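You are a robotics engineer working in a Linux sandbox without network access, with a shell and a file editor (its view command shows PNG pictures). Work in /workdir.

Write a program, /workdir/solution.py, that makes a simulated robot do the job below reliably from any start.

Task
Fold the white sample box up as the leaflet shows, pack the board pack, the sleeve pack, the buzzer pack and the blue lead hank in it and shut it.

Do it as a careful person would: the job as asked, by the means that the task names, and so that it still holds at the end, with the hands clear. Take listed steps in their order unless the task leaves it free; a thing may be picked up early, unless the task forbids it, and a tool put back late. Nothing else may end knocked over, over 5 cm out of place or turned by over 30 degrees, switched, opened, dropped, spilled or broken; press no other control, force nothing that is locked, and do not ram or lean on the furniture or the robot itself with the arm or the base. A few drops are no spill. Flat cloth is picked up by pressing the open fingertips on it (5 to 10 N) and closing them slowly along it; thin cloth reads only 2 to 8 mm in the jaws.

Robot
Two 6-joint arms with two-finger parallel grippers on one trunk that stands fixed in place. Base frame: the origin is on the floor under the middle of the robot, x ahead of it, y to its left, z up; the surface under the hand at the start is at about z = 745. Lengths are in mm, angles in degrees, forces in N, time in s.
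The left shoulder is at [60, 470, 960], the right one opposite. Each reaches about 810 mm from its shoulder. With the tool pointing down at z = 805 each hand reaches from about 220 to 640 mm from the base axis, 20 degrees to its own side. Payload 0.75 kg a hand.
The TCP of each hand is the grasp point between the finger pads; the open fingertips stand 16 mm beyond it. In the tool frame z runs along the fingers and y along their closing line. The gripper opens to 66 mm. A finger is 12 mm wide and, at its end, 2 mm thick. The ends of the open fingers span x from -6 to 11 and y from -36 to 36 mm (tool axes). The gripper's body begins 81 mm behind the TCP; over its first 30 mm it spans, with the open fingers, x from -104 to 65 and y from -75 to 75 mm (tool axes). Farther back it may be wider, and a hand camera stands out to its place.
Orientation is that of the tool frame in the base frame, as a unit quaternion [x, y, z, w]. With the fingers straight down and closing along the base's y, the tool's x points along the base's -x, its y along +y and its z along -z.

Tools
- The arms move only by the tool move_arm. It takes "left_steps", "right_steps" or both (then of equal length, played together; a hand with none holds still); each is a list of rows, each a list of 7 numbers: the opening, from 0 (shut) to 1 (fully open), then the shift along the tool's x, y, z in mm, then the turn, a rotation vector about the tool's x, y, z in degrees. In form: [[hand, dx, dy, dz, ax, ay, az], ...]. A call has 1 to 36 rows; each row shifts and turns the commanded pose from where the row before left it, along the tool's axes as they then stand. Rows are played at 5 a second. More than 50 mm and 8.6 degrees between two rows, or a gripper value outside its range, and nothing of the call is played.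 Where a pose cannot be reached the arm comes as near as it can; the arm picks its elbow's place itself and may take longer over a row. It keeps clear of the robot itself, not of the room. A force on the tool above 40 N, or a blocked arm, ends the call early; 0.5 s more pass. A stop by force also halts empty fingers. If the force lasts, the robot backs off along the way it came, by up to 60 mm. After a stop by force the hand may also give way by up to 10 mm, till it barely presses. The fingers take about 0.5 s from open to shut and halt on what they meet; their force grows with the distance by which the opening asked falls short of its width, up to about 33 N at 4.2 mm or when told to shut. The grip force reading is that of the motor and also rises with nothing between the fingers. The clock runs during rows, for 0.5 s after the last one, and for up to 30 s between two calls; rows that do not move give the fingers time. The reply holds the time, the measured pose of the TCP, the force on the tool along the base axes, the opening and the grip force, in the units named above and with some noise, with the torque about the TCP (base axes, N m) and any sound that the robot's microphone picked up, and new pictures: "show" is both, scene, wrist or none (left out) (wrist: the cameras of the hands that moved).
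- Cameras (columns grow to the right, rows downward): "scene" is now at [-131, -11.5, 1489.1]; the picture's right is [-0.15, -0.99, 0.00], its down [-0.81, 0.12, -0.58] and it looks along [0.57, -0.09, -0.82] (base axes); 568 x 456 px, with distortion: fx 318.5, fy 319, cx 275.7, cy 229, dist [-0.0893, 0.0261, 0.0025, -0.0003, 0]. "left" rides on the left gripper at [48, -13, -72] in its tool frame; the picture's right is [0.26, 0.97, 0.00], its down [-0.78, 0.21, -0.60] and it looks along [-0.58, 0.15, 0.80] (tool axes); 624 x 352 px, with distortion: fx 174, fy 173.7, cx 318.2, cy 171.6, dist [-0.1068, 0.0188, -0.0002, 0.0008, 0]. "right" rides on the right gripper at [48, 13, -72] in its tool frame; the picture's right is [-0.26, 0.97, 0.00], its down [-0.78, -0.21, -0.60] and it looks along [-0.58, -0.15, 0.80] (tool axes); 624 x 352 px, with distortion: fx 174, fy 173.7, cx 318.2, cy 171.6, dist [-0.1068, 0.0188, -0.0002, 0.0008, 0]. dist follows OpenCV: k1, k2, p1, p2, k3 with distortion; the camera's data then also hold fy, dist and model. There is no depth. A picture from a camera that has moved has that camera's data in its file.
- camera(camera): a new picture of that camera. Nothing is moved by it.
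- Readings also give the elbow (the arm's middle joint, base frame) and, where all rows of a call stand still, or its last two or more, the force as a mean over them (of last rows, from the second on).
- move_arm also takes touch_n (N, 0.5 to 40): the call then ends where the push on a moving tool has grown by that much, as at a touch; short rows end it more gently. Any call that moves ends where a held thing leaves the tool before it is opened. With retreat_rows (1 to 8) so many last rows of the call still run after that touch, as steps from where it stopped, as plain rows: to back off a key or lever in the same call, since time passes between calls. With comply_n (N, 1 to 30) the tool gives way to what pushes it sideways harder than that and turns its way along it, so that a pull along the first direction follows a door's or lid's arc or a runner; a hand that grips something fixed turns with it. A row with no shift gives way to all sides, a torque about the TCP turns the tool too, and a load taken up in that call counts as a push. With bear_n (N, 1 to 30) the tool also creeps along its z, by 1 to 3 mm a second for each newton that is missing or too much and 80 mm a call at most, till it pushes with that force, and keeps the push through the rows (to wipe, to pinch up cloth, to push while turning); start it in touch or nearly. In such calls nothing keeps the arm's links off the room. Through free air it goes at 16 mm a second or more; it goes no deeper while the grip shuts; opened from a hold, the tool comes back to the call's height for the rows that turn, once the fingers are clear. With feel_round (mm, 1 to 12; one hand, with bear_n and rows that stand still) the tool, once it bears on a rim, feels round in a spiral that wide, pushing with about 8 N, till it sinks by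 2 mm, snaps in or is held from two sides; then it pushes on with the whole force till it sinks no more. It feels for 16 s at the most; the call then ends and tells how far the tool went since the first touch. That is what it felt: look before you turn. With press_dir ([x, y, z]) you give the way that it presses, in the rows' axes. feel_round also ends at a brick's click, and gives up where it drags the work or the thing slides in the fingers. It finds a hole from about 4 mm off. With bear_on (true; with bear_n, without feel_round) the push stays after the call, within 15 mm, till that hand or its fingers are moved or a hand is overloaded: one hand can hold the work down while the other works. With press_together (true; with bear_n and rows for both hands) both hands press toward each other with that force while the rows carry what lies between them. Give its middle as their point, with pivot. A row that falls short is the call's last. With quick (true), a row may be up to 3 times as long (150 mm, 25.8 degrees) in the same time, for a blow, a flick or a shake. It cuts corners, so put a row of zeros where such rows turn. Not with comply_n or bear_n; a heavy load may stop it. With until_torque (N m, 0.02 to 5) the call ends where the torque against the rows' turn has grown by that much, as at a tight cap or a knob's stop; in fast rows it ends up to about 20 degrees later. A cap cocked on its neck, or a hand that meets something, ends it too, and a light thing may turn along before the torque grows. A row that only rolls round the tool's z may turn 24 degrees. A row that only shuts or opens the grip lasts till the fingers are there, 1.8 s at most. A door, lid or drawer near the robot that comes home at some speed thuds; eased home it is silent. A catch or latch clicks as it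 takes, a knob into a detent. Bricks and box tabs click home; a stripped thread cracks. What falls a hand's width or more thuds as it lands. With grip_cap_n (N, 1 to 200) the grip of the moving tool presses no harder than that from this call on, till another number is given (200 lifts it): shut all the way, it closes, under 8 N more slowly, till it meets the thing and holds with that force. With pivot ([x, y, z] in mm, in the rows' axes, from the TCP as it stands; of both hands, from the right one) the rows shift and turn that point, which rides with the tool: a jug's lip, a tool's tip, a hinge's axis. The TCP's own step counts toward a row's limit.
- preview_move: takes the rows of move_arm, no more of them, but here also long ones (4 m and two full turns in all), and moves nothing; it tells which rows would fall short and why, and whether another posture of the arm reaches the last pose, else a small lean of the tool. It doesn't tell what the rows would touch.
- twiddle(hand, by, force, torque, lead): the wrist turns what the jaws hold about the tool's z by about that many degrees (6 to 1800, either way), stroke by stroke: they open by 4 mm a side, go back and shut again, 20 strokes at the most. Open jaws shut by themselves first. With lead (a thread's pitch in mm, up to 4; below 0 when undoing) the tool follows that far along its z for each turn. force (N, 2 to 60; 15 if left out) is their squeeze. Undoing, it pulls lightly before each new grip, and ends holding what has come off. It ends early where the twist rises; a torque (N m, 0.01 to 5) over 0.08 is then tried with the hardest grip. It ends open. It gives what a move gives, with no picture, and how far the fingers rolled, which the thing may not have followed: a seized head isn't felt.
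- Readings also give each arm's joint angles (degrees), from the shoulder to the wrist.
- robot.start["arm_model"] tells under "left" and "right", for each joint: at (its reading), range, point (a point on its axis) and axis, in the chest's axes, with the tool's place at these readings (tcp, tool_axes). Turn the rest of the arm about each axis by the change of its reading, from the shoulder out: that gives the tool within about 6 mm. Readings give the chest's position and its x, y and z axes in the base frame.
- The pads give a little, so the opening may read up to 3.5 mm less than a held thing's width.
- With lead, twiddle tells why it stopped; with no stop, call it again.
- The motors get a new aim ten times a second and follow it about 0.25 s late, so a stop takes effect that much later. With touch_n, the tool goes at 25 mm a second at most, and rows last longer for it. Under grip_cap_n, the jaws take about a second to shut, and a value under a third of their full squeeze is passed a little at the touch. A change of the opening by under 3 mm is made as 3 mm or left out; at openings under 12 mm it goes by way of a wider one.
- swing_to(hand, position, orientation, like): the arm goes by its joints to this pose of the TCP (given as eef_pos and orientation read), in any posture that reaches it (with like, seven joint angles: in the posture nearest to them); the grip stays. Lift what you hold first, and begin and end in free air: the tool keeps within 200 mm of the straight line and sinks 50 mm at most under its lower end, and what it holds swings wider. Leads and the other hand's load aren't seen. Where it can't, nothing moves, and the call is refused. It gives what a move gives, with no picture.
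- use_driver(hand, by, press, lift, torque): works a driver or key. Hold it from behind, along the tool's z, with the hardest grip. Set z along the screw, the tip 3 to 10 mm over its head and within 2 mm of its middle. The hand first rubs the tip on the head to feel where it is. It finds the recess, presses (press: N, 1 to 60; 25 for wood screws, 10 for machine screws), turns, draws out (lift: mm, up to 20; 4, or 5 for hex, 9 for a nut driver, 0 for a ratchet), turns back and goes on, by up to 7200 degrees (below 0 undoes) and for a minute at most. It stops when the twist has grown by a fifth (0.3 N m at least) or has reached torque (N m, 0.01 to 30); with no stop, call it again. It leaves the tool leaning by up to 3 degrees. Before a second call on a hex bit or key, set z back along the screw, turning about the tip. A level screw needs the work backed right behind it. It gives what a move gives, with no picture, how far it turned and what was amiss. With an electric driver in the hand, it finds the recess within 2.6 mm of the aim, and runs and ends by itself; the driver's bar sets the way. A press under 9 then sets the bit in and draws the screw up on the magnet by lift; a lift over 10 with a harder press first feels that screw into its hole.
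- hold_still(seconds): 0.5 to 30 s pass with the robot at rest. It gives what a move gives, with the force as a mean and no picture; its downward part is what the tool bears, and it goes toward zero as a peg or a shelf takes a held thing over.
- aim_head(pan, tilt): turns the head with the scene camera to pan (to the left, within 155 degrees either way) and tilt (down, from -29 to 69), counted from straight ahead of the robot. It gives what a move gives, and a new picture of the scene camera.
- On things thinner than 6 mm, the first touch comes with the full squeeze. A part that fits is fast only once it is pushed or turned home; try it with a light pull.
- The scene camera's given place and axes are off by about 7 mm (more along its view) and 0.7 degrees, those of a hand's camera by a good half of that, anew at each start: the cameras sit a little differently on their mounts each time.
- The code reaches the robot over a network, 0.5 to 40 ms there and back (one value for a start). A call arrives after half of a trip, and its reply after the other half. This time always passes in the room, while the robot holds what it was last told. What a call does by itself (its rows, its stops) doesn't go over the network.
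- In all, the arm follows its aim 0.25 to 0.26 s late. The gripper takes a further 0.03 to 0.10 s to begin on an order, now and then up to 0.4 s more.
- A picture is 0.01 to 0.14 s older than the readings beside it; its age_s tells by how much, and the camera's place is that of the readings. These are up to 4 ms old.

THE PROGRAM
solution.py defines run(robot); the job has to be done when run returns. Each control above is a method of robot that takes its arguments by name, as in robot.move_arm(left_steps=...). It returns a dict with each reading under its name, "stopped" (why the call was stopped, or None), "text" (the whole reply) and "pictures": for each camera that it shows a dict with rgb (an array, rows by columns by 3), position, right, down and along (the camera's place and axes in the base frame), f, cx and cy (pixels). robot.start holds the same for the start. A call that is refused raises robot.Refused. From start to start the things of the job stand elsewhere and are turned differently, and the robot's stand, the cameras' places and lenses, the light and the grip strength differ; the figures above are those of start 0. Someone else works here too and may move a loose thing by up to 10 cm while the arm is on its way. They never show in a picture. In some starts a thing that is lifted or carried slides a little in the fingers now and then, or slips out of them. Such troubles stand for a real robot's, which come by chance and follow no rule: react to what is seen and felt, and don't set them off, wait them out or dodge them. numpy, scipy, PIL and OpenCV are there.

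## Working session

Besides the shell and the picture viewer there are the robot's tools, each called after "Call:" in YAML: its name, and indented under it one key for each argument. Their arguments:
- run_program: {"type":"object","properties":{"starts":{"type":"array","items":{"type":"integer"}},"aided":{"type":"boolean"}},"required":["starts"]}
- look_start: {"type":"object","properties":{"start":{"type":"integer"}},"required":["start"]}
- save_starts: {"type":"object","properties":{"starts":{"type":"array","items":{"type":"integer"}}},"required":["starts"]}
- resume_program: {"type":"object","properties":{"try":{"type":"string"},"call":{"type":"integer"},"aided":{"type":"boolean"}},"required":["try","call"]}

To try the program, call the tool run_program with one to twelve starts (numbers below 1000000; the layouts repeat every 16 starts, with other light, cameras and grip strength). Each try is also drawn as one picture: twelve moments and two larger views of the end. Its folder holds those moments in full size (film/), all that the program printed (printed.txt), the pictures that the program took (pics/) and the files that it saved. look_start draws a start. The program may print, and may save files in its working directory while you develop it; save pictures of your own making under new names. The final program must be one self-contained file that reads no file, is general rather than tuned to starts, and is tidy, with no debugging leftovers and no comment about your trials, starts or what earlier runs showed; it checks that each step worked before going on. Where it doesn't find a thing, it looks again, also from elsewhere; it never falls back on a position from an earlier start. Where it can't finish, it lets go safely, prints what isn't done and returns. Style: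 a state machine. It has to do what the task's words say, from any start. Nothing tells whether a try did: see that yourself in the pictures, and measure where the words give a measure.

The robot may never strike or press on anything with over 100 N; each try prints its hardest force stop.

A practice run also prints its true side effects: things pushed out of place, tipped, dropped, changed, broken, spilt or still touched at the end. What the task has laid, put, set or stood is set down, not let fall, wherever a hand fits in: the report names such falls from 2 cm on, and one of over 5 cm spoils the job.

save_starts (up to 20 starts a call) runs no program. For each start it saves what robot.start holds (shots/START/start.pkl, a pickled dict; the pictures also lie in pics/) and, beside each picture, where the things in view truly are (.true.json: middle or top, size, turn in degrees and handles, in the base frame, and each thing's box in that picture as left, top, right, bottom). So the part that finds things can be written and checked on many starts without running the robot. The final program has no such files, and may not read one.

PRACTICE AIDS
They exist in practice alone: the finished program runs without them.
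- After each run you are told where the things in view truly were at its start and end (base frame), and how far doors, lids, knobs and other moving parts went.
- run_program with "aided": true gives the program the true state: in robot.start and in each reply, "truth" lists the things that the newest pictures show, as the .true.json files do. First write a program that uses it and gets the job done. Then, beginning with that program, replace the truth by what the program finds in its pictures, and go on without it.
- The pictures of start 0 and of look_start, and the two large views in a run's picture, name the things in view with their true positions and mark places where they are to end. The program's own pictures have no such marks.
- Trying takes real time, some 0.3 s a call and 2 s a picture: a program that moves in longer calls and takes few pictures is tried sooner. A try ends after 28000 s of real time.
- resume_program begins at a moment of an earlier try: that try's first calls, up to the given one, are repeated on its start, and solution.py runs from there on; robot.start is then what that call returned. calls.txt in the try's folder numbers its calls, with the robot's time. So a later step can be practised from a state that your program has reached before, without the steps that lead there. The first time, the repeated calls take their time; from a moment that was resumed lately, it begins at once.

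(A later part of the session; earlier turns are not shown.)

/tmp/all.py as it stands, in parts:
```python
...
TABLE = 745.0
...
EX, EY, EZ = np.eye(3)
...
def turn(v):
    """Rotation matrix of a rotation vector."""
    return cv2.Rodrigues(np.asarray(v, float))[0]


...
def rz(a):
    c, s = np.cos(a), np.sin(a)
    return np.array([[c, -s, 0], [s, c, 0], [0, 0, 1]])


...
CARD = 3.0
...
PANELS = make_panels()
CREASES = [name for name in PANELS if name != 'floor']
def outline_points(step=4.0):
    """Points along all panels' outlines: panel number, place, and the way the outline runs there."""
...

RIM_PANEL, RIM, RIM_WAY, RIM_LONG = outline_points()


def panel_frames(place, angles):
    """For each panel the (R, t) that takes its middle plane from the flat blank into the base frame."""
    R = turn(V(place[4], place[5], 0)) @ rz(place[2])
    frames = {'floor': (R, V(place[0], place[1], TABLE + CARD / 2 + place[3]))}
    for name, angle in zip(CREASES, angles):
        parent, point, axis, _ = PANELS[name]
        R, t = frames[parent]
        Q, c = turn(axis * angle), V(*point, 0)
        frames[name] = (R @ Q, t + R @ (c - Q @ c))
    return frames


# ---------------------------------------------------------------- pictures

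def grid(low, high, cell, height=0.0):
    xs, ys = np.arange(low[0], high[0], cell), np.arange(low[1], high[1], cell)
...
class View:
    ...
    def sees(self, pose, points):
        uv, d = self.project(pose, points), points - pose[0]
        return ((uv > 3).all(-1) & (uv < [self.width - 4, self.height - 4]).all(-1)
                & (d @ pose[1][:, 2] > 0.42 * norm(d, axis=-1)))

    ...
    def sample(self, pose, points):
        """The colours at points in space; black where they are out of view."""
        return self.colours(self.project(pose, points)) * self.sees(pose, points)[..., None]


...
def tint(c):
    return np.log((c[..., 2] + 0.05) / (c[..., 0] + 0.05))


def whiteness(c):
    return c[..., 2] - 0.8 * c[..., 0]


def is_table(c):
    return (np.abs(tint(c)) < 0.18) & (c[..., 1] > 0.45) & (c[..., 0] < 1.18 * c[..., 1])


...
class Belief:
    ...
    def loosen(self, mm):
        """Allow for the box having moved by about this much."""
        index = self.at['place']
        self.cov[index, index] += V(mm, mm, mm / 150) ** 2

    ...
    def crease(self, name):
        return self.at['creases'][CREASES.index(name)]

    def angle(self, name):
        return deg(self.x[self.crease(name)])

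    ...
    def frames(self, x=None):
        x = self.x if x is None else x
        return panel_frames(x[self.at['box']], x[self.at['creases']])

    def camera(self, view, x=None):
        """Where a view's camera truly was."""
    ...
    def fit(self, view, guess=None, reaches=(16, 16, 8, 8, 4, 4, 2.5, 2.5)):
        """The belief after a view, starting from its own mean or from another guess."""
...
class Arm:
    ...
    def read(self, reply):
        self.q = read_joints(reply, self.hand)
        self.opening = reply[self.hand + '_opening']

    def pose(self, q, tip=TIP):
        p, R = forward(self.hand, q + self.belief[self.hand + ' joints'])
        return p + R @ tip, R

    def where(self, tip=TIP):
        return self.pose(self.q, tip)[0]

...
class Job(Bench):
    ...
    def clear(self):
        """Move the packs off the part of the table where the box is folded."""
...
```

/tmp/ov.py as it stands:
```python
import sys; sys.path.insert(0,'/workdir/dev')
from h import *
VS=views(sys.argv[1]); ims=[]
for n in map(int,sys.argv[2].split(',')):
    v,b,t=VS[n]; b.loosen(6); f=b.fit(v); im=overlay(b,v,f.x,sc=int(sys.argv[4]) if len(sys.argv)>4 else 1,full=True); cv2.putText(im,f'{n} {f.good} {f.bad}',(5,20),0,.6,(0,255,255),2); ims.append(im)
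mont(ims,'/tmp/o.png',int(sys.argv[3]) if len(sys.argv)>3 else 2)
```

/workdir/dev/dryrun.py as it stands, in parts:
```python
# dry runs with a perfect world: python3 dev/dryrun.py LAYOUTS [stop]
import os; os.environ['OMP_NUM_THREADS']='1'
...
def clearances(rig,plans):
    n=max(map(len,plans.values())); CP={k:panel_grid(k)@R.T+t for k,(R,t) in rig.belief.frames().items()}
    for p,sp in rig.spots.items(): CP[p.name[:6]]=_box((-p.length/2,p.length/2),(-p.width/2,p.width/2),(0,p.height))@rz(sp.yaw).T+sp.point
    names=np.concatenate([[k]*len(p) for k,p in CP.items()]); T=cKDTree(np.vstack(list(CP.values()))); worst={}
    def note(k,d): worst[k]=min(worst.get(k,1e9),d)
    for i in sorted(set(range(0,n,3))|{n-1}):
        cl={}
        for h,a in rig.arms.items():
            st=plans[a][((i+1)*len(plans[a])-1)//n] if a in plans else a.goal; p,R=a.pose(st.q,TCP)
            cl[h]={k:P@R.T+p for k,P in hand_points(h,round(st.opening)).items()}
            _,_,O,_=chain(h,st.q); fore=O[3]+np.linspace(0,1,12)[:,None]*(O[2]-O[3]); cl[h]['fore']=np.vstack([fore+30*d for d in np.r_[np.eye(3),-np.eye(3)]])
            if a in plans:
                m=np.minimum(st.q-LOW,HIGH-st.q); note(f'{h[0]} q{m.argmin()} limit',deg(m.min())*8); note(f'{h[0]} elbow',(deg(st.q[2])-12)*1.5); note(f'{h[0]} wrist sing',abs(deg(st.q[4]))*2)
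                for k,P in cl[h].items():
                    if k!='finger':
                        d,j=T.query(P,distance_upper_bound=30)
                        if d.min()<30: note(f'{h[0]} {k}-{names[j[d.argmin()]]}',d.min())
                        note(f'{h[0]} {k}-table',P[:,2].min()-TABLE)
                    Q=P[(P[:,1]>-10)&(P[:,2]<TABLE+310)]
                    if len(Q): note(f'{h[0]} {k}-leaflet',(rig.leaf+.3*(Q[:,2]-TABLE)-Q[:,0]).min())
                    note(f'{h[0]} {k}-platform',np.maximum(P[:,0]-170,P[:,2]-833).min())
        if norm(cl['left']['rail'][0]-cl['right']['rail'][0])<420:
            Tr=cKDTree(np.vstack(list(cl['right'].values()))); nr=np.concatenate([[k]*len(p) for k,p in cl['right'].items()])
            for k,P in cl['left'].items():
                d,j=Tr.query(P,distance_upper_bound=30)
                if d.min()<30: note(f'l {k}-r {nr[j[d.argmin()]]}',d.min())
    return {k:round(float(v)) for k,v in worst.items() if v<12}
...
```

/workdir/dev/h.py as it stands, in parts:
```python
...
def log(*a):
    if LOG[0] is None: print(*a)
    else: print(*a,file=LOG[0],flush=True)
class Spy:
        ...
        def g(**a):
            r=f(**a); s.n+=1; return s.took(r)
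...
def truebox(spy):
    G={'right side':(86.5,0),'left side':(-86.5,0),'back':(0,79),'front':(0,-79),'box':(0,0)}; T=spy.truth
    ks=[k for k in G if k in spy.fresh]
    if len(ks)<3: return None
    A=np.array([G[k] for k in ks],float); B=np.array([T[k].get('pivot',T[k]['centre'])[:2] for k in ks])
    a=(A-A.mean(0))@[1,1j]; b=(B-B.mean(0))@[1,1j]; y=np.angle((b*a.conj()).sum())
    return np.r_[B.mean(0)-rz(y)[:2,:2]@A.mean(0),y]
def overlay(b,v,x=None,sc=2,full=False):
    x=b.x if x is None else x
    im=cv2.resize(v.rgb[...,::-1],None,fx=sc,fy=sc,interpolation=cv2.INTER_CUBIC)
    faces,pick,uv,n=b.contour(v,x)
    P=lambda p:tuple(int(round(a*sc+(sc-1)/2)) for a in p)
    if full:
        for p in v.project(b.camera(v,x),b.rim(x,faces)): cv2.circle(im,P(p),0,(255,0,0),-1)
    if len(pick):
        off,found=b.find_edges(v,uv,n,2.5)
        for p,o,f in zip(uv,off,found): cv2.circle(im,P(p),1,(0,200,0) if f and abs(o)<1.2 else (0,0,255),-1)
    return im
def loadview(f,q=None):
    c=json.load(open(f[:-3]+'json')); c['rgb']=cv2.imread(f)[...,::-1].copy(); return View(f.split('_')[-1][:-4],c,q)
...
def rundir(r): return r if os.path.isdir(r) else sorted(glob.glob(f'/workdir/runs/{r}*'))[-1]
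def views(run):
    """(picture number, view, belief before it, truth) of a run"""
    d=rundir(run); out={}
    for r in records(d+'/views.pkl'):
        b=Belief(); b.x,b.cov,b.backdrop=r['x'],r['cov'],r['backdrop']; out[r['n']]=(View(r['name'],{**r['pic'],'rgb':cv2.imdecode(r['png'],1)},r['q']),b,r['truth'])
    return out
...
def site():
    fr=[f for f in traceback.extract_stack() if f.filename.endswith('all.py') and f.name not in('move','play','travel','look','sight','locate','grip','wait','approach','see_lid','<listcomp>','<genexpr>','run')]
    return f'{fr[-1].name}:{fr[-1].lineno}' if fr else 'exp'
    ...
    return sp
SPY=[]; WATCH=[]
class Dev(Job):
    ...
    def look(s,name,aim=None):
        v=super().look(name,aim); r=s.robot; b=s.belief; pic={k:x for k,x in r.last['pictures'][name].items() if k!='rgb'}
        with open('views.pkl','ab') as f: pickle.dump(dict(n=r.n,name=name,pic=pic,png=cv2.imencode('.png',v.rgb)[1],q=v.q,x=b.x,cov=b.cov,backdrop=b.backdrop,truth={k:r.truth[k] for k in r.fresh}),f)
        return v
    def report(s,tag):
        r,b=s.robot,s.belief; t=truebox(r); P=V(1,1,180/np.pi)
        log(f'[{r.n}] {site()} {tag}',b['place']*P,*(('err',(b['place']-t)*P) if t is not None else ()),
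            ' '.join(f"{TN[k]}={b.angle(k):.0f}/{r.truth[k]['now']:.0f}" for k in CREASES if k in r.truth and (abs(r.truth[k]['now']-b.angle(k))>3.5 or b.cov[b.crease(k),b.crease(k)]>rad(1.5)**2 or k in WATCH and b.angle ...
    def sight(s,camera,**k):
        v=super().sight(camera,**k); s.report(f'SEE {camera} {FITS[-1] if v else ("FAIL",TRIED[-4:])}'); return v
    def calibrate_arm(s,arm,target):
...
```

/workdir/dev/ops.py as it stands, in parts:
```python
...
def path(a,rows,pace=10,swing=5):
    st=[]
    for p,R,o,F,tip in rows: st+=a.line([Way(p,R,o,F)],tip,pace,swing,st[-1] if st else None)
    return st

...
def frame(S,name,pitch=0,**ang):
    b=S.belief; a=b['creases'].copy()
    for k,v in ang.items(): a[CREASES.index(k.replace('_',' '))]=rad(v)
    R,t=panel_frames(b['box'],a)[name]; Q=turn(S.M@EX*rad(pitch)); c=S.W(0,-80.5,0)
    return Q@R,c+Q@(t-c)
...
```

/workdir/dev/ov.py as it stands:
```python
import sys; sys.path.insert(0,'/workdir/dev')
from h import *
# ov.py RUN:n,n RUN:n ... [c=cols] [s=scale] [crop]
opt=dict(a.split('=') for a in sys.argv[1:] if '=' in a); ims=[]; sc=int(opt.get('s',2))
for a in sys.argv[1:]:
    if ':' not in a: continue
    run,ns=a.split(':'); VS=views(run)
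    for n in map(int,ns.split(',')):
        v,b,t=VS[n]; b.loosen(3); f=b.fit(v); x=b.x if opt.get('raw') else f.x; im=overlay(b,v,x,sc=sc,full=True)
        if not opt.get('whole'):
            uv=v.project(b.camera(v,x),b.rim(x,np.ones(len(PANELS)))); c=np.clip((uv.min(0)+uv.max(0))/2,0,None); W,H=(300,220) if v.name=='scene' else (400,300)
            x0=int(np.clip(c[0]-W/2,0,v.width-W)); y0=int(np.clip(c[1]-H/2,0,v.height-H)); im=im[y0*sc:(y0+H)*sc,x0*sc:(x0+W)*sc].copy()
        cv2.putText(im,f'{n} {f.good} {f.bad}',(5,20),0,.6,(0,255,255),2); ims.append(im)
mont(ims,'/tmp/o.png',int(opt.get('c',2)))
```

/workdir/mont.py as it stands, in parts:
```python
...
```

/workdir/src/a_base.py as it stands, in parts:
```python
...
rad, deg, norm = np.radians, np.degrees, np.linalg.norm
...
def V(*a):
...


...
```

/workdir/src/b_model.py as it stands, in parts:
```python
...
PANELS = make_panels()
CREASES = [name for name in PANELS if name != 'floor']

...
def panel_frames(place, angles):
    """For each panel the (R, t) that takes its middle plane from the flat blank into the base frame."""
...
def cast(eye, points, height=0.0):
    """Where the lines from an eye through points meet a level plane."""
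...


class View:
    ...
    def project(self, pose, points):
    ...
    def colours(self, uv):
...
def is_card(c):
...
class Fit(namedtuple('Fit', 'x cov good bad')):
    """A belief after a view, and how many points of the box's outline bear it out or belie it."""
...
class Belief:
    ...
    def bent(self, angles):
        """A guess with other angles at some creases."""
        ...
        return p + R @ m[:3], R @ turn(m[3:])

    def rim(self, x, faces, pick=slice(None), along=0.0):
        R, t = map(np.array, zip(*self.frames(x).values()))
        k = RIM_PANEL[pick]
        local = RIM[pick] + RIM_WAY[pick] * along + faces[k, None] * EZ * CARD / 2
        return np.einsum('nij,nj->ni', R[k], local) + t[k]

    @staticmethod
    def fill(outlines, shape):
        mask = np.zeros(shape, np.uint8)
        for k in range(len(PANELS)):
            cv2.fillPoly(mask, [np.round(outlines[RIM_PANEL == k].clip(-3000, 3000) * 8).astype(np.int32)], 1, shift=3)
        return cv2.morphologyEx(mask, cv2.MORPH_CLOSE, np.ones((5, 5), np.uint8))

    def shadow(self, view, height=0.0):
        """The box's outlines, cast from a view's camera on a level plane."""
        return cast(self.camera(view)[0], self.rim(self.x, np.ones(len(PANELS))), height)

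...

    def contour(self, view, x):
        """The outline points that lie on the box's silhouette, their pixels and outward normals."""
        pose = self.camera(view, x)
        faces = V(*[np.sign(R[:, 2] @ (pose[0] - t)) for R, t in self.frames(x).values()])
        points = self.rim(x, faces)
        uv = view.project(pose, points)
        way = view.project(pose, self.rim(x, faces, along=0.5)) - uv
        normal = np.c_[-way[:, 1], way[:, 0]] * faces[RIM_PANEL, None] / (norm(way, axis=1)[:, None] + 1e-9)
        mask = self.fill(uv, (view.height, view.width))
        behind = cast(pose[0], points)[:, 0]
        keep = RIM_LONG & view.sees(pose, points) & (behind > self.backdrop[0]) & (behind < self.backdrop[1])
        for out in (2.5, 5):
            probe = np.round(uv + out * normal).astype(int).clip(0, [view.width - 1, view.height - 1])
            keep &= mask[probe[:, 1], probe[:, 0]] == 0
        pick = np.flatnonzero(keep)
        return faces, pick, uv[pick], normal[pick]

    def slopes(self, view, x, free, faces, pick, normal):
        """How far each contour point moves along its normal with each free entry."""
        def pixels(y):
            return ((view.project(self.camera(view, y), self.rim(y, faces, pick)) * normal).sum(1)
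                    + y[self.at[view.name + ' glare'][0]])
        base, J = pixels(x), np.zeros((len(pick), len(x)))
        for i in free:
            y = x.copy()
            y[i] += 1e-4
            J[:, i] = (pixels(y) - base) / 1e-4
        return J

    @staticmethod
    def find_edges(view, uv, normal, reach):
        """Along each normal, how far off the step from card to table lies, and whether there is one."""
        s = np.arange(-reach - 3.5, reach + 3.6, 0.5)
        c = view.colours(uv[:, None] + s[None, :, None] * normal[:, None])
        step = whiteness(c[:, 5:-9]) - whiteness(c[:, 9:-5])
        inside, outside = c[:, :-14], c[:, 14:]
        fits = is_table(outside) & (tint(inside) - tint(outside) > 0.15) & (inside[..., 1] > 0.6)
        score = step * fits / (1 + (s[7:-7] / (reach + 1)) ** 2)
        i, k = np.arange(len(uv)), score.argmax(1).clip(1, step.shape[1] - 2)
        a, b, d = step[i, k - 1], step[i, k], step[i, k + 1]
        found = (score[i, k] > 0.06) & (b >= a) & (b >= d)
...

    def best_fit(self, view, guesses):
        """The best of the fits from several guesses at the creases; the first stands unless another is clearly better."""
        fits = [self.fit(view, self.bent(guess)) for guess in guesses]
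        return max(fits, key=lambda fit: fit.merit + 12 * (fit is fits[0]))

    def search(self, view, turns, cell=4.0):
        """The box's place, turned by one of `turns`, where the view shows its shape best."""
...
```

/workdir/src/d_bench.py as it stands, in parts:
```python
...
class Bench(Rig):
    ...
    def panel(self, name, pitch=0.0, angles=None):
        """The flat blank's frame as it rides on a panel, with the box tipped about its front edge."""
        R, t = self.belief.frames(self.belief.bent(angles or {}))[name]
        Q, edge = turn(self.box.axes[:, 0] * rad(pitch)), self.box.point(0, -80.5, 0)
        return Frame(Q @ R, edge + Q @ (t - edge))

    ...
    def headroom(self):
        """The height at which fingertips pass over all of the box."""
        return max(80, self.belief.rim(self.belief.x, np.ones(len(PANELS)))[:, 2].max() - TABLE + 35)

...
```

View /tmp/o.png

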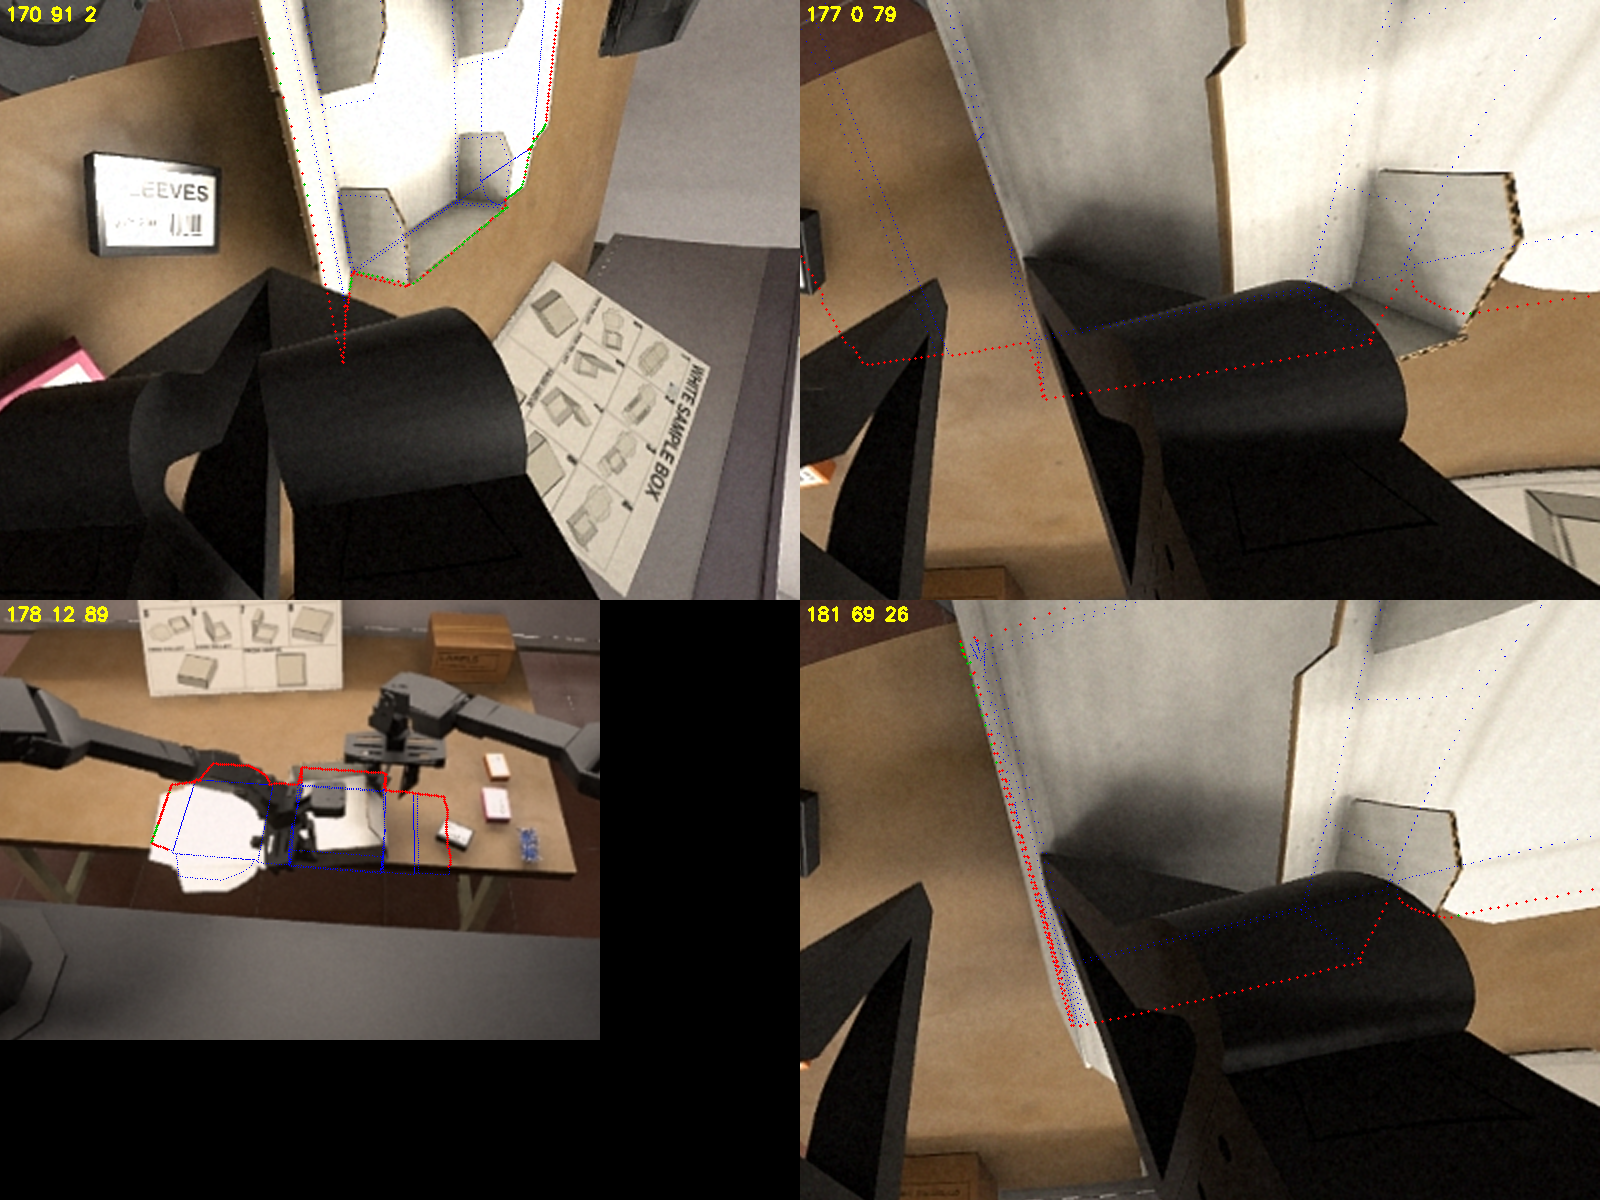

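```bash
cd /workdir; cp -r src /tmp/src_v1; python3 - <<'E'
p='src/a_base.py'; s=open(p).read()
old=s[s.index("RIM_PANEL, RIM, RIM_WAY"):s.index("def panel_frames")]
new='''def blank_map():
    """The flat blank in cells of half a millimetre, each with its panel's number or -1."""
    cells = np.full((1100, 600), -1, np.int16)
    for k, panel in enumerate(PANELS.values()):
        cv2.fillPoly(cells, [np.round(2 * (panel[3] + BLANK_ORIGIN)).astype(np.int32)], k)
    return cells


RIM_PANEL, RIM, RIM_WAY, RIM_LONG = outline_points()
BLANK_ORIGIN = V(150, 200)
BLANK = blank_map()


'''
s=s.replace(old,new)
s=s.replace('''

# ---------------------------------------------------------------- pictures''','''

def first_hit(R, t, eye, rays):
    """The number of the panel that each ray from an eye meets first, or -1."""
    start, way = np.einsum('kj,kji->ki', eye - t, R)[:, None], rays @ R
    depth = (np.sign(start[..., 2]) * CARD / 2 - start[..., 2]) / (way[..., 2] + 1e-12)
    cell = 2 * (start[..., :2] + depth[..., None] * way[..., :2] + BLANK_ORIGIN)
    u, v = np.moveaxis(np.round(cell.clip(0, (599, 1099))).astype(int), -1, 0)
    hit = (BLANK[v, u] == np.arange(len(R))[:, None]) & (depth > 0)
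    return np.where(hit.any(0), np.where(hit, depth, np.inf).argmin(0), -1)


# ---------------------------------------------------------------- pictures''')
open(p,'w').write(s)
E
cat > dev/stat1.py <<'E'
import sys; sys.path.insert(0,'/workdir/dev')
from h import *
rows=[]
for run in ['053_start0','053_start1','053_start3','053_start5','044','045','048','049','051']:
    for n,(v,b,t) in views(run).items():
        if b.angle('left side')<60 or (run=='053_start3' and n>170): continue
        for k in CREASES:
            if k in t and b.cov[b.crease(k),b.crease(k)]>rad(1)**2: b.x[b.crease(k)]=rad(t[k]['now'])
        b.loosen(3); f=b.fit(v); x=f.x; pose=b.camera(v,x); R,T=map(np.array,zip(*b.frames(x).values()))
        for k,name in enumerate(PANELS):
            o=PANELS[name][3]; lo,hi=o.min(0)+8,o.max(0)-8
            if (hi<lo).any(): continue
            P=np.c_[np.random.uniform(lo,hi,(40,2)),np.zeros(40)]@R[k].T+T[k]; face=np.sign(R[k][:,2]@(pose[0]-T[k]))
            ok=(first_hit(R,T,pose[0],P-pose[0])==k)&v.sees(pose,P)&(np.abs((P-pose[0])@R[k][:,2])/norm(P-pose[0],axis=1)>.25)
            for c in v.sample(pose,P[ok]): rows.append((v.name=='scene',k,face,face*R[k][2,2],*c))
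A=np.array(rows); np.set_printoptions(precision=2)
for sc in (1,0):
  for k,name in enumerate(PANELS):
    for face in (1,-1):
      for lo,hi in ((-1,-.3),(-.3,.3),(.3,.7),(.7,1.1)):
        c=A[(A[:,0]==sc)&(A[:,1]==k)&(A[:,2]==face)&(A[:,3]>lo)&(A[:,3]<=hi)][:,4:]; c=c[c[:,1]>.42]
        if len(c)>60 and not (face==1 and lo==.7 and k): print('scene' if sc else 'hand ',name.ljust(16),face,lo,len(c),'g',np.percentile(c[:,1],[10,50,90]),'tint',np.percentile(tint(c),[10,50,90]),'wh',np.percentile(whiteness(c),[10,50,90]),'tab',is_table(c).mean().round(2))
E
python3 dev/stat1.py
```

```text
Traceback (most recent call last):
  File "<stdin>", line 2, in <module>
ValueError: substring not found
Traceback (most recent call last):
  File "/workdir/dev/stat1.py", line 14, in <module>
    ok=(first_hit(R,T,pose[0],P-pose[0])==k)&v.sees(pose,P)&(np.abs((P-pose[0])@R[k][:,2])/norm(P-pose[0],axis=1)>.25)
        ^^^^^^^^^
NameError: name 'first_hit' is not defined
```

```bash
cd /workdir; grep -n "^def \|^class \|^# ---" src/a_base.py src/b_model.py | head -50; python3 - <<'E'
p='src/b_model.py'; s=open(p).read()
old=s[s.index("RIM_PANEL, RIM, RIM_WAY"):s.index("def panel_frames")]
new='''def blank_map():
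    """The flat blank in cells of half a millimetre, each with its panel's number or -1."""
    cells = np.full((1100, 600), -1, np.int16)
    for k, panel in enumerate(PANELS.values()):
        cv2.fillPoly(cells, [np.round(2 * (panel[3] + BLANK_ORIGIN)).astype(np.int32)], k)
    return cells


RIM_PANEL, RIM, RIM_WAY, RIM_LONG = outline_points()
BLANK_ORIGIN = V(150, 200)
BLANK = blank_map()


'''
s=s.replace(old,new)
s=s.replace('''

# ---------------------------------------------------------------- pictures''','''

def first_hit(R, t, eye, rays):
    """The number of the panel that each ray from an eye meets first, or -1."""
    start, way = np.einsum('kj,kji->ki', eye - t, R)[:, None], rays @ R
    depth = (np.sign(start[..., 2]) * CARD / 2 - start[..., 2]) / (way[..., 2] + 1e-12)
    cell = 2 * (start[..., :2] + depth[..., None] * way[..., :2] + BLANK_ORIGIN)
    u, v = np.moveaxis(np.round(cell.clip(0, (599, 1099))).astype(int), -1, 0)
    hit = (BLANK[v, u] == np.arange(len(R))[:, None]) & (depth > 0)
    return np.where(hit.any(0), np.where(hit, depth, np.inf).argmin(0), -1)


# ---------------------------------------------------------------- pictures''')
open(p,'w').write(s)
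E
python3 dev/stat1.py
```

```text
src/a_base.py:14:class Trouble(Exception):
src/a_base.py:18:# ---------------------------------------------------------------- geometry
src/a_base.py:20:def V(*a):
src/a_base.py:27:def unit(v):
src/a_base.py:31:def turn(v):
src/a_base.py:36:def rotvec(R):
src/a_base.py:40:def ry(a):
src/a_base.py:45:def rz(a):
src/a_base.py:50:def wrap(a):
src/a_base.py:54:def tool(z, x=None, y=None):
src/a_base.py:63:# ---------------------------------------------------------------- arm kinematics
src/a_base.py:71:def shoulder(hand):
src/a_base.py:75:def chain(hand, q):
src/a_base.py:89:def forward(hand, q):
src/a_base.py:93:def inverse(hand, p, R, near=None):
src/a_base.py:112:def read_joints(reply, hand):
src/b_model.py:2:# ---------------------------------------------------------------- the box
src/b_model.py:7:def both_halves(half):
src/b_model.py:12:def make_panels():
src/b_model.py:43:def outline_points(step=4.0):
src/b_model.py:58:def panel_frames(place, angles):
src/b_model.py:70:# ---------------------------------------------------------------- pictures
src/b_model.py:72:def grid(low, high, cell, height=0.0):
src/b_model.py:77:def cast(eye, points, height=0.0):
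src/b_model.py:83:class View:
src/b_model.py:126:def ramp(value, start, full):
src/b_model.py:130:def tint(c):
src/b_model.py:134:def whiteness(c):
src/b_model.py:138:def is_table(c):
src/b_model.py:142:def is_card(c):
src/b_model.py:146:def correlate(image, kernel):
src/b_model.py:150:# ---------------------------------------------------------------- what is known of arms, cameras and box
src/b_model.py:152:class Fit(namedtuple('Fit', 'x cov good bad')):
src/b_model.py:164:class Belief:
src/b_model.py:351:# ---------------------------------------------------------------- the table and the packs
src/b_model.py:357:def pinkness(c):
src/b_model.py:362:def blackness(c):
src/b_model.py:366:def orangeness(c):
src/b_model.py:370:def blueness(c):
src/b_model.py:380:def find_pack(belief, view, pack, low, high, cell, base=0.0, taken=()):
src/b_model.py:410:def find_table(belief, view, cell=4.0):
scene floor            1 0.7 1471 g [0.86 1.57 2.09] tint [0.35 0.42 0.5 ] wh [0.52 1.   1.43] tab 0.0
scene lid              1 0.3 1024 g [1.17 1.61 2.06] tint [0.36 0.42 0.47] wh [0.65 1.02 1.35] tab 0.04
scene flap             1 0.3 950 g [1.06 1.74 2.13] tint [0.39 0.44 0.5 ] wh [0.58 1.1  1.45] tab 0.05
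scene right side       1 -0.3 1523 g [0.71 0.97 1.27] tint [0.28 0.36 0.43] wh [0.37 0.54 0.72] tab 0.0
scene right back ear   1 -0.3 347 g [1.12 1.31 1.44] tint [0.28 0.33 0.39] wh [0.56 0.68 0.78] tab 0.0
scene right front ear  1 -0.3 462 g [0.85 1.13 1.37] tint [0.28 0.35 0.4 ] wh [0.41 0.62 0.76] tab 0.0
scene right wing       1 -0.3 593 g [0.66 0.88 1.09] tint [0.27 0.34 0.41] wh [0.35 0.45 0.6 ] tab 0.02
scene right wing       1 0.3 415 g [1.39 1.83 2.08] tint [0.23 0.44 0.47] wh [0.6  1.1  1.38] tab 0.09
scene left side        -1 -0.3 726 g [0.43 0.49 0.64] tint [0.04 0.11 0.19] wh [0.11 0.15 0.25] tab 0.63
scene left back ear    1 -0.3 102 g [1.31 1.56 1.61] tint [0.27 0.33 0.44] wh [0.62 0.83 1.01] tab 0.0
scene left back ear    -1 -0.3 203 g [0.47 0.58 0.68] tint [0.15 0.22 0.3 ] wh [0.16 0.24 0.35] tab 0.19
scene left front ear   -1 -0.3 331 g [0.47 0.59 0.75] tint [0.09 0.19 0.25] wh [0.14 0.24 0.33] tab 0.42
scene left wing        1 0.3 601 g [1.47 1.74 2.08] tint [0.4  0.44 0.47] wh [0.91 1.09 1.38] tab 0.02
scene left wing        -1 -0.3 283 g [0.45 0.5  0.62] tint [0.14 0.2  0.26] wh [0.16 0.2  0.29] tab 0.27
hand  floor            1 0.7 3170 g [1.15 2.06 2.53] tint [0.39 0.47 0.53] wh [0.72 1.39 1.69] tab 0.01
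hand  front            -1 -0.3 140 g [1.03 1.38 1.52] tint [0.26 0.44 0.47] wh [0.47 0.9  1.03] tab 0.0
hand  inner            -1 -0.3 376 g [0.51 1.06 1.4 ] tint [0.32 0.39 0.47] wh [0.29 0.6  0.93] tab 0.01
hand  lid              1 0.3 306 g [0.98 1.97 2.24] tint [0.34 0.39 0.5 ] wh [0.56 1.1  1.49] tab 0.0
hand  flap             1 0.3 192 g [2.17 2.32 2.57] tint [0.34 0.42 0.49] wh [1.16 1.49 1.6 ] tab 0.0
hand  right side       1 -0.3 2044 g [0.6  1.15 1.52] tint [0.3  0.38 0.44] wh [0.33 0.66 0.84] tab 0.02
hand  right back ear   1 -0.3 1874 g [0.88 1.31 1.64] tint [0.34 0.42 0.46] wh [0.52 0.79 1.03] tab 0.0
hand  right back ear   -1 -0.3 189 g [1.13 1.39 1.68] tint [0.32 0.39 0.4 ] wh [0.65 0.76 0.87] tab 0.0
hand  right front ear  1 -0.3 632 g [0.67 1.22 1.69] tint [0.32 0.4  0.46] wh [0.35 0.72 1.11] tab 0.01
hand  right front ear  -1 -0.3 724 g [1.02 1.31 1.59] tint [0.36 0.41 0.44] wh [0.63 0.8  0.93] tab 0.0
hand  right wing       1 -0.3 208 g [0.97 1.35 1.61] tint [0.3  0.31 0.4 ] wh [0.48 0.66 0.91] tab 0.01
hand  right wing       1 0.3 102 g [0.6  1.41 2.18] tint [0.03 0.35 0.46] wh [0.23 0.73 1.42] tab 0.25
hand  left side        1 -0.3 604 g [0.94 1.87 2.06] tint [0.39 0.45 0.49] wh [0.56 1.16 1.42] tab 0.0
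hand  left side        1 0.3 222 g [1.82 1.96 2.82] tint [0.34 0.5  0.58] wh [1.23 1.41 1.54] tab 0.0
hand  left back ear    1 -0.3 843 g [1.04 1.28 1.49] tint [0.37 0.42 0.46] wh [0.62 0.8  0.97] tab 0.0
hand  left back ear    -1 -0.3 305 g [0.97 1.18 2.48] tint [0.1  0.32 0.39] wh [0.48 0.61 0.8 ] tab 0.15
hand  left front ear   1 -0.3 593 g [1.03 1.69 2.14] tint [0.35 0.46 0.5 ] wh [0.62 1.03 1.48] tab 0.0
hand  left front ear   1 0.3 90 g [0.44 0.82 2.21] tint [0.4  0.47 0.51] wh [0.31 0.5  1.54] tab 0.0
hand  left front ear   -1 -0.3 572 g [0.52 1.14 1.3 ] tint [0.08 0.41 0.44] wh [0.15 0.71 0.81] tab 0.16
```

```bash
cd /workdir; python3 - <<'E'
p='src/b_model.py'; s=open(p).read()
old=s[s.index("def panel_frames"):s.index("def first_hit")]
new='''def panel_frames(place, angles):
    """For each panel the R and t that take its middle plane from the flat blank into the base frame."""
    R, t = [turn(V(place[4], place[5], 0)) @ rz(place[2])], [V(place[0], place[1], TABLE + CARD / 2 + place[3])]
    for name, angle in zip(CREASES, angles):
        parent, point, axis, _ = PANELS[name]
        k, Q, c = NUMBER[parent], turn(axis * angle), V(*point, 0)
        R.append(R[k] @ Q)
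        t.append(t[k] + R[k] @ (c - Q @ c))
    return np.array(R), np.array(t)


'''
s=s.replace(old,new)
s=s.replace("CREASES = [name for name in PANELS if name != 'floor']","NUMBER = {name: k for k, name in enumerate(PANELS)}\nCREASES = list(PANELS)[1:]")
old=s[s.index("    def rim(self"):s.index("    @staticmethod\n    def fill")]
new='''    def rim(self, x=None, pick=slice(None), face=1):
        """Outline points on the panels' inner (1) or outer (-1) face."""
        (R, t), k = self.frames(x), RIM_PANEL[pick]
        return np.einsum('nij,nj->ni', R[k], RIM[pick] + np.multiply.outer(face, EZ * CARD / 2)) + t[k]

'''
s=s.replace(old,new)
s=s.replace("self.rim(self.x, np.ones(len(PANELS))), height)","self.rim(), height)")
old=s[s.index("    def contour(self"):s.index("    def best_fit")]
new='''    def contour(self, view, x):
        """The outline points at which a view should show lit card beside the table or a shaded wall."""
        pose, (R, t) = self.camera(view, x), self.frames(x)
        faces = np.sign(np.einsum('ki,ki->k', R[:, :, 2], pose[0] - t))
        lit = np.append((faces > 0) | (faces * R[:, 2, 2] > 0.35), False)
        face = faces[RIM_PANEL]
        points = self.rim(x, face=face)
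        pick = np.flatnonzero(RIM_LONG & view.sees(pose, points))
        face, points, k = face[pick], points[pick], RIM_PANEL[pick]
        rays, way = points - pose[0], np.einsum('nij,nj->ni', R[k], RIM_WAY[pick])
        out = np.cross(rays, way) * face[:, None]
        out *= (rays @ pose[1][:, 2] / view.focal[0] / (norm(out, axis=1) + 1e-9))[:, None]
        own, inner, near, far = (first_hit(R, t, pose[0], rays + pixels * out) for pixels in (-0.7, -2.5, 2.5, 5))
        behind, open_air = cast(pose[0], points)[:, 0], (near < 0) & (far < 0)
        keep = ((own == k) & (lit[inner] == lit[k]) & (lit[near] != lit[k]) & (lit[far] != lit[k])
                & (~open_air | (behind > self.backdrop[0]) & (behind < self.backdrop[1])))
        cut_shows = (np.cross(way, R[k, :, 2]) * rays).sum(1) < 0
        face = np.where(~lit[k] & cut_shows, -face, face)[keep]
        points = self.rim(x, pick[keep], face)
        uv = view.project(pose, points)
        along = view.project(pose, points + 0.5 * way[keep]) - uv
        toward_dark = (faces * np.where(lit[:-1], 1, -1))[k[keep], None]
        normal = np.c_[-along[:, 1], along[:, 0]] * toward_dark / (norm(along, axis=1)[:, None] + 1e-9)
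        return Contour(pick[keep], face, uv, normal, ~open_air[keep])

    def slopes(self, view, x, free, contour):
        """How far each contour point moves along its normal with each free entry."""
        def pixels(y):
            uv = view.project(self.camera(view, y), self.rim(y, contour.pick, contour.face))
            return (uv * contour.normal).sum(1) + y[self.at[view.name + ' glare'][0]]
        base, J = pixels(x), np.zeros((len(contour.pick), len(x)))
        for i in free:
            y = x.copy()
            y[i] += 1e-4
            J[:, i] = (pixels(y) - base) / 1e-4
        return J

    @staticmethod
    def find_edges(view, contour, reach):
        """Along each normal, how far off the step from lit card to table or shade lies, and whether there is one."""
        s = np.arange(-reach - 3.5, reach + 3.6, 0.5)
        c = view.colours(contour.uv[:, None] + s[None, :, None] * contour.normal[:, None])
        step = whiteness(c[:, 5:-9]) - whiteness(c[:, 9:-5])
        inside, outside = c[:, :-14], c[:, 14:]
        dark = is_table(outside) | contour.shade[:, None] & (tint(outside) < 0.3) & (outside[..., 1] > 0.3)
        fits = dark & (tint(inside) - tint(outside) > 0.15) & (inside[..., 1] > 0.6)
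        score = step * fits / (1 + (s[7:-7] / (reach + 1)) ** 2)
        i, k = np.arange(len(c)), score.argmax(1).clip(1, step.shape[1] - 2)
        a, b, d = step[i, k - 1], step[i, k], step[i, k + 1]
        found = (score[i, k] > 0.06) & (b >= a) & (b >= d)
        return s[k + 7] + 0.25 * (a - d) / np.minimum(a - 2 * b + d, -1e-9), found

    def fit(self, view, guess=None, reaches=(16, 16, 8, 8, 4, 4, 2.5, 2.5)):
        """The belief after a view, starting from its own mean or from another guess."""
        x = mean = self.x if guess is None else guess
        fit = Fit(x, self.cov, 0, 0)
        keys = ['box', 'creases', 'jitter'] + [k for k in self.at if k.startswith(view.name)]
        free = [i for k in keys for i in self.at[k] if self.cov[i, i] > 1e-7]
        prior = np.linalg.inv(self.cov)
        for reach in reaches:
            contour = self.contour(view, x)
            if len(contour.pick) < 5:
                break
            off, found = self.find_edges(view, contour, reach)
            off = off - x[self.at[view.name + ' glare'][0]]
            J = self.slopes(view, x, free, contour)
            scale, dx = max(0.5, reach / 5), np.zeros(len(x))
            for _ in range(5):
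                w = found / (1 + ((off - J @ dx) / scale) ** 2) ** (2 if reach < 5 else 1) / (2 * scale) ** 2
                cov = np.linalg.inv(prior + J.T @ (J * w[:, None]))
                dx = cov @ (J.T @ (w * off) + prior @ (mean - x))
            x = x + dx
            good = found & (np.abs(off - J @ dx) < 1.2)
            inside, outside = (view.colours(contour.uv + pixels * contour.normal) for pixels in (-2, 3))
            bad = is_table(inside) | is_card(outside) & ~contour.shade
            fit = Fit(x, cov, int(good.sum()), int((bad & ~good).sum()))
        return fit

'''
s=s.replace(old,new)
s=s.replace("class Fit(namedtuple","Contour = namedtuple('Contour', 'pick face uv normal shade')\n\n\nclass Fit(namedtuple")
open(p,'w').write(s)
p='src/d_bench.py'; s=open(p).read()
s=s.replace("        R, t = self.belief.frames(self.belief.bent(angles or {}))[name]\n","        R, t = (part[NUMBER[name]] for part in self.belief.frames(self.belief.bent(angles or {})))\n")
s=s.replace("self.belief.rim(self.belief.x, np.ones(len(PANELS)))","self.belief.rim()")
open(p,'w').write(s)
p='dev/h.py'; s=open(p).read()
old=s[s.index("    faces,pick,uv,n=b.contour(v,x)"):s.index("def loadview")]
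new='''    c=b.contour(v,x)
    P=lambda p:tuple(int(round(a*sc+(sc-1)/2)) for a in p)
    if full:
        for p in v.project(b.camera(v,x),b.rim(x)): cv2.circle(im,P(p),0,(255,0,0),-1)
    if len(c.pick):
        off,found=b.find_edges(v,c,2.5)
        for p,o,f,sh in zip(c.uv,off,found,c.shade): cv2.circle(im,P(p),1,((200,200,0) if sh else (0,200,0)) if f and abs(o)<1.2 else (255,0,255) if sh else (0,0,255),-1)
    return im
'''
s=s.replace(old,new)
s=s.replace("truth={k:r.truth[k] for k in r.fresh}),f)","truth={k:r.truth[k] for k in r.fresh},site=site(),args=ARGS[-1] if ARGS else None,held=bool(s.holding),all=r.truth),f)")
s=s.replace("v=super().sight(camera,**k); s.report(","ARGS.append(k); v=super().sight(camera,**k); ARGS.clear(); s.report(")
s=s.replace("SPY=[]; WATCH=[]","SPY=[]; WATCH=[]; ARGS=[]")
open(p,'w').write(s)
p='dev/dryrun.py'; s=open(p).read()
s=s.replace("for k,(R,t) in rig.belief.frames().items()}","for k,R,t in zip(PANELS,*rig.belief.frames())}")
open(p,'w').write(s)
E
cat > dev/ev.py <<'E'
# accuracy of fits on recorded views: ev.py RUN...
import os; os.environ['OMP_NUM_THREADS']='1'
import sys,re; sys.path.insert(0,'/workdir/dev')
from h import *
def sees(run):
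    out={}
    for l in open(rundir(run)+'/log.txt'):
        m=re.match(r'\[(\d+)\] (\w+):\d+ SEE (\w+) (.*)',l)
        if m:
            e=re.search(r'err \[(.*?)\]',l); g=re.match(r'\((\d+), (\d+)\)',m[4]); out[int(m[1])]=(m[2],np.array(e[1].split(),float) if e else None,(int(g[1]),int(g[2])) if g else None)
    return out
def one(run):
    S=sees(run); rows=[]
    for n,(v,b,t) in views(run).items():
        if n not in S or n<28 or (run=='053_start3' and n>170): continue
        tb=truebox(types.SimpleNamespace(truth=t,fresh=set(t)))
        if tb is None: continue
        for k in CREASES:
            if k in t and b.cov[b.crease(k),b.crease(k)]>rad(3)**2 and abs(t[k]['now']-b.angle(k))>12: b.x[b.crease(k)]=rad(t[k]['now']+4)
        b.loosen(5); t0=time.time(); f=b.fit(v); e=(f.x[:3]-tb)*[1,1,180/np.pi]
        rows.append((n,S[n][0],v.name,e,(f.good,f.bad),f.sound,S[n][1],S[n][2],time.time()-t0))
    return rows
if __name__=='__main__':
    from multiprocessing import Pool
    runs=[a for a in sys.argv[1:] if a!='-v']; E=[];O=[]
    for run,rows in zip(runs,Pool(2).map(one,runs)):
        m=np.median([r[3] for r in rows],0); print(run,'median',m,'time',round(np.mean([r[8] for r in rows]),2))
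        for n,site_,cam,e,gb,snd,eo,go,_ in rows:
            if snd: E.append(e-m)
            if go and eo is not None: O.append(eo-m)
            if '-v' in sys.argv or not snd or np.abs(e-m).max()>3.5: print('  ',n,site_,cam,e-m,gb,'' if snd else 'UNSOUND','| old',None if eo is None else eo-m,go)
    np.set_printoptions(precision=2); print('new',len(E),np.std(E,0),'old',len(O),np.std(O,0))
E
python3 dev/ev.py 053_start0 053_start1 053_start3 053_start5 045 049 051
```

```text
053_start0 median [2.2 0.2 0.1] time 0.12
   215 back left [ 0.1 -4.   0.1] (136, 14)  | old [ 0.1 -3.7  0.1] (165, 12)
   219 fold_wing right [ 0.6 -0.3  0.6] (21, 1) UNSOUND | old [ 3.1 -2.8  0.1] None
   257 fold_wing scene [ 3.8  0.3 -0.2] (147, 5)  | old [-0.  -2.2  0.5] None
053_start1 median [-0.9  0.3 -0.3] time 0.15
   132 square left [ 5.5  1.5 -1.8] (43, 28) UNSOUND | old [ 1.7  0.6 -0.3] (109, 4)
   248 fold_wing left [ 3.2 -3.6  0.1] (85, 28) UNSOUND | old [-1.9 -2.5  0.2] None
   265 fold_wing right [-0.1 -1.1 -0.1] (21, 2) UNSOUND | old [-0.3 -1.3  0. ] None
053_start3 median [1.3 3.8 0.4] time 0.1
   114 square left [ 9.4  0.2 -3.1] (28, 30) UNSOUND | old [-2.3 -0.6  0.1] (92, 4)
   116 push_over left [-4.6  2.8  0.1] (63, 14)  | old [-4.3  2.3  0. ] (64, 15)
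   121 square left [-4.8  3.   0.2] (88, 21)  | old [-4.8  3.  -0.1] (59, 16)
   124 fold_ear left [-3.7 -0.8 -0.6] (66, 30) UNSOUND | old [-2.9 -0.6 -0.4] (114, 27)
   154 hold_side left [-3.7  0.5  0. ] (72, 5)  | old [-7.   2.6 -1.5] (48, 3)
   166 see_front right [3.2 5.3 0.1] (115, 0)  | old [2.8 3.1 0. ] (132, 1)
   170 roll right [ 4.8  2.3 -0.1] (92, 3)  | old [ 5.3  2.2 -0.1] (91, 2)
053_start5 median [ 3.8 -1.8 -0.2] time 0.14
   111 square left [ 3.9 -2.6 -1.2] (71, 5)  | old [ 1.1 -2.5 -0.2] (93, 5)
045 median [-1.9  1.1 -0.3] time 0.11
   125 push_over left [ 0.   3.8 -0. ] (80, 2)  | old [-0.1  3.8 -0. ] (74, 0)
   180 roll right [-0.1 -6.9  0.1] (116, 1)  | old [-0.3 -6.9  0.1] (121, 2)
   190 lock scene [-0.5  0.3  0.3] (61, 27) UNSOUND | old [ 1.3 -1.3  1.7] None
049 median [-4.1  1.2 -0. ] time 0.15
051 median [-3.1 -0.3 -0.2] time 0.14
new 152 [1.39 1.5  0.25] old 138 [1.56 1.53 0.32]
```

```bash
cd /workdir; sed -i 's/b.rim(x,np.ones(len(PANELS)))/b.rim(x)/; s/b.loosen(3)/b.loosen(int(opt.get("l",5)))/' dev/ov.py; python3 dev/ov.py 053_start1:132,248 053_start3:116,121,124,154 l=10
```

```text
(no output)
```

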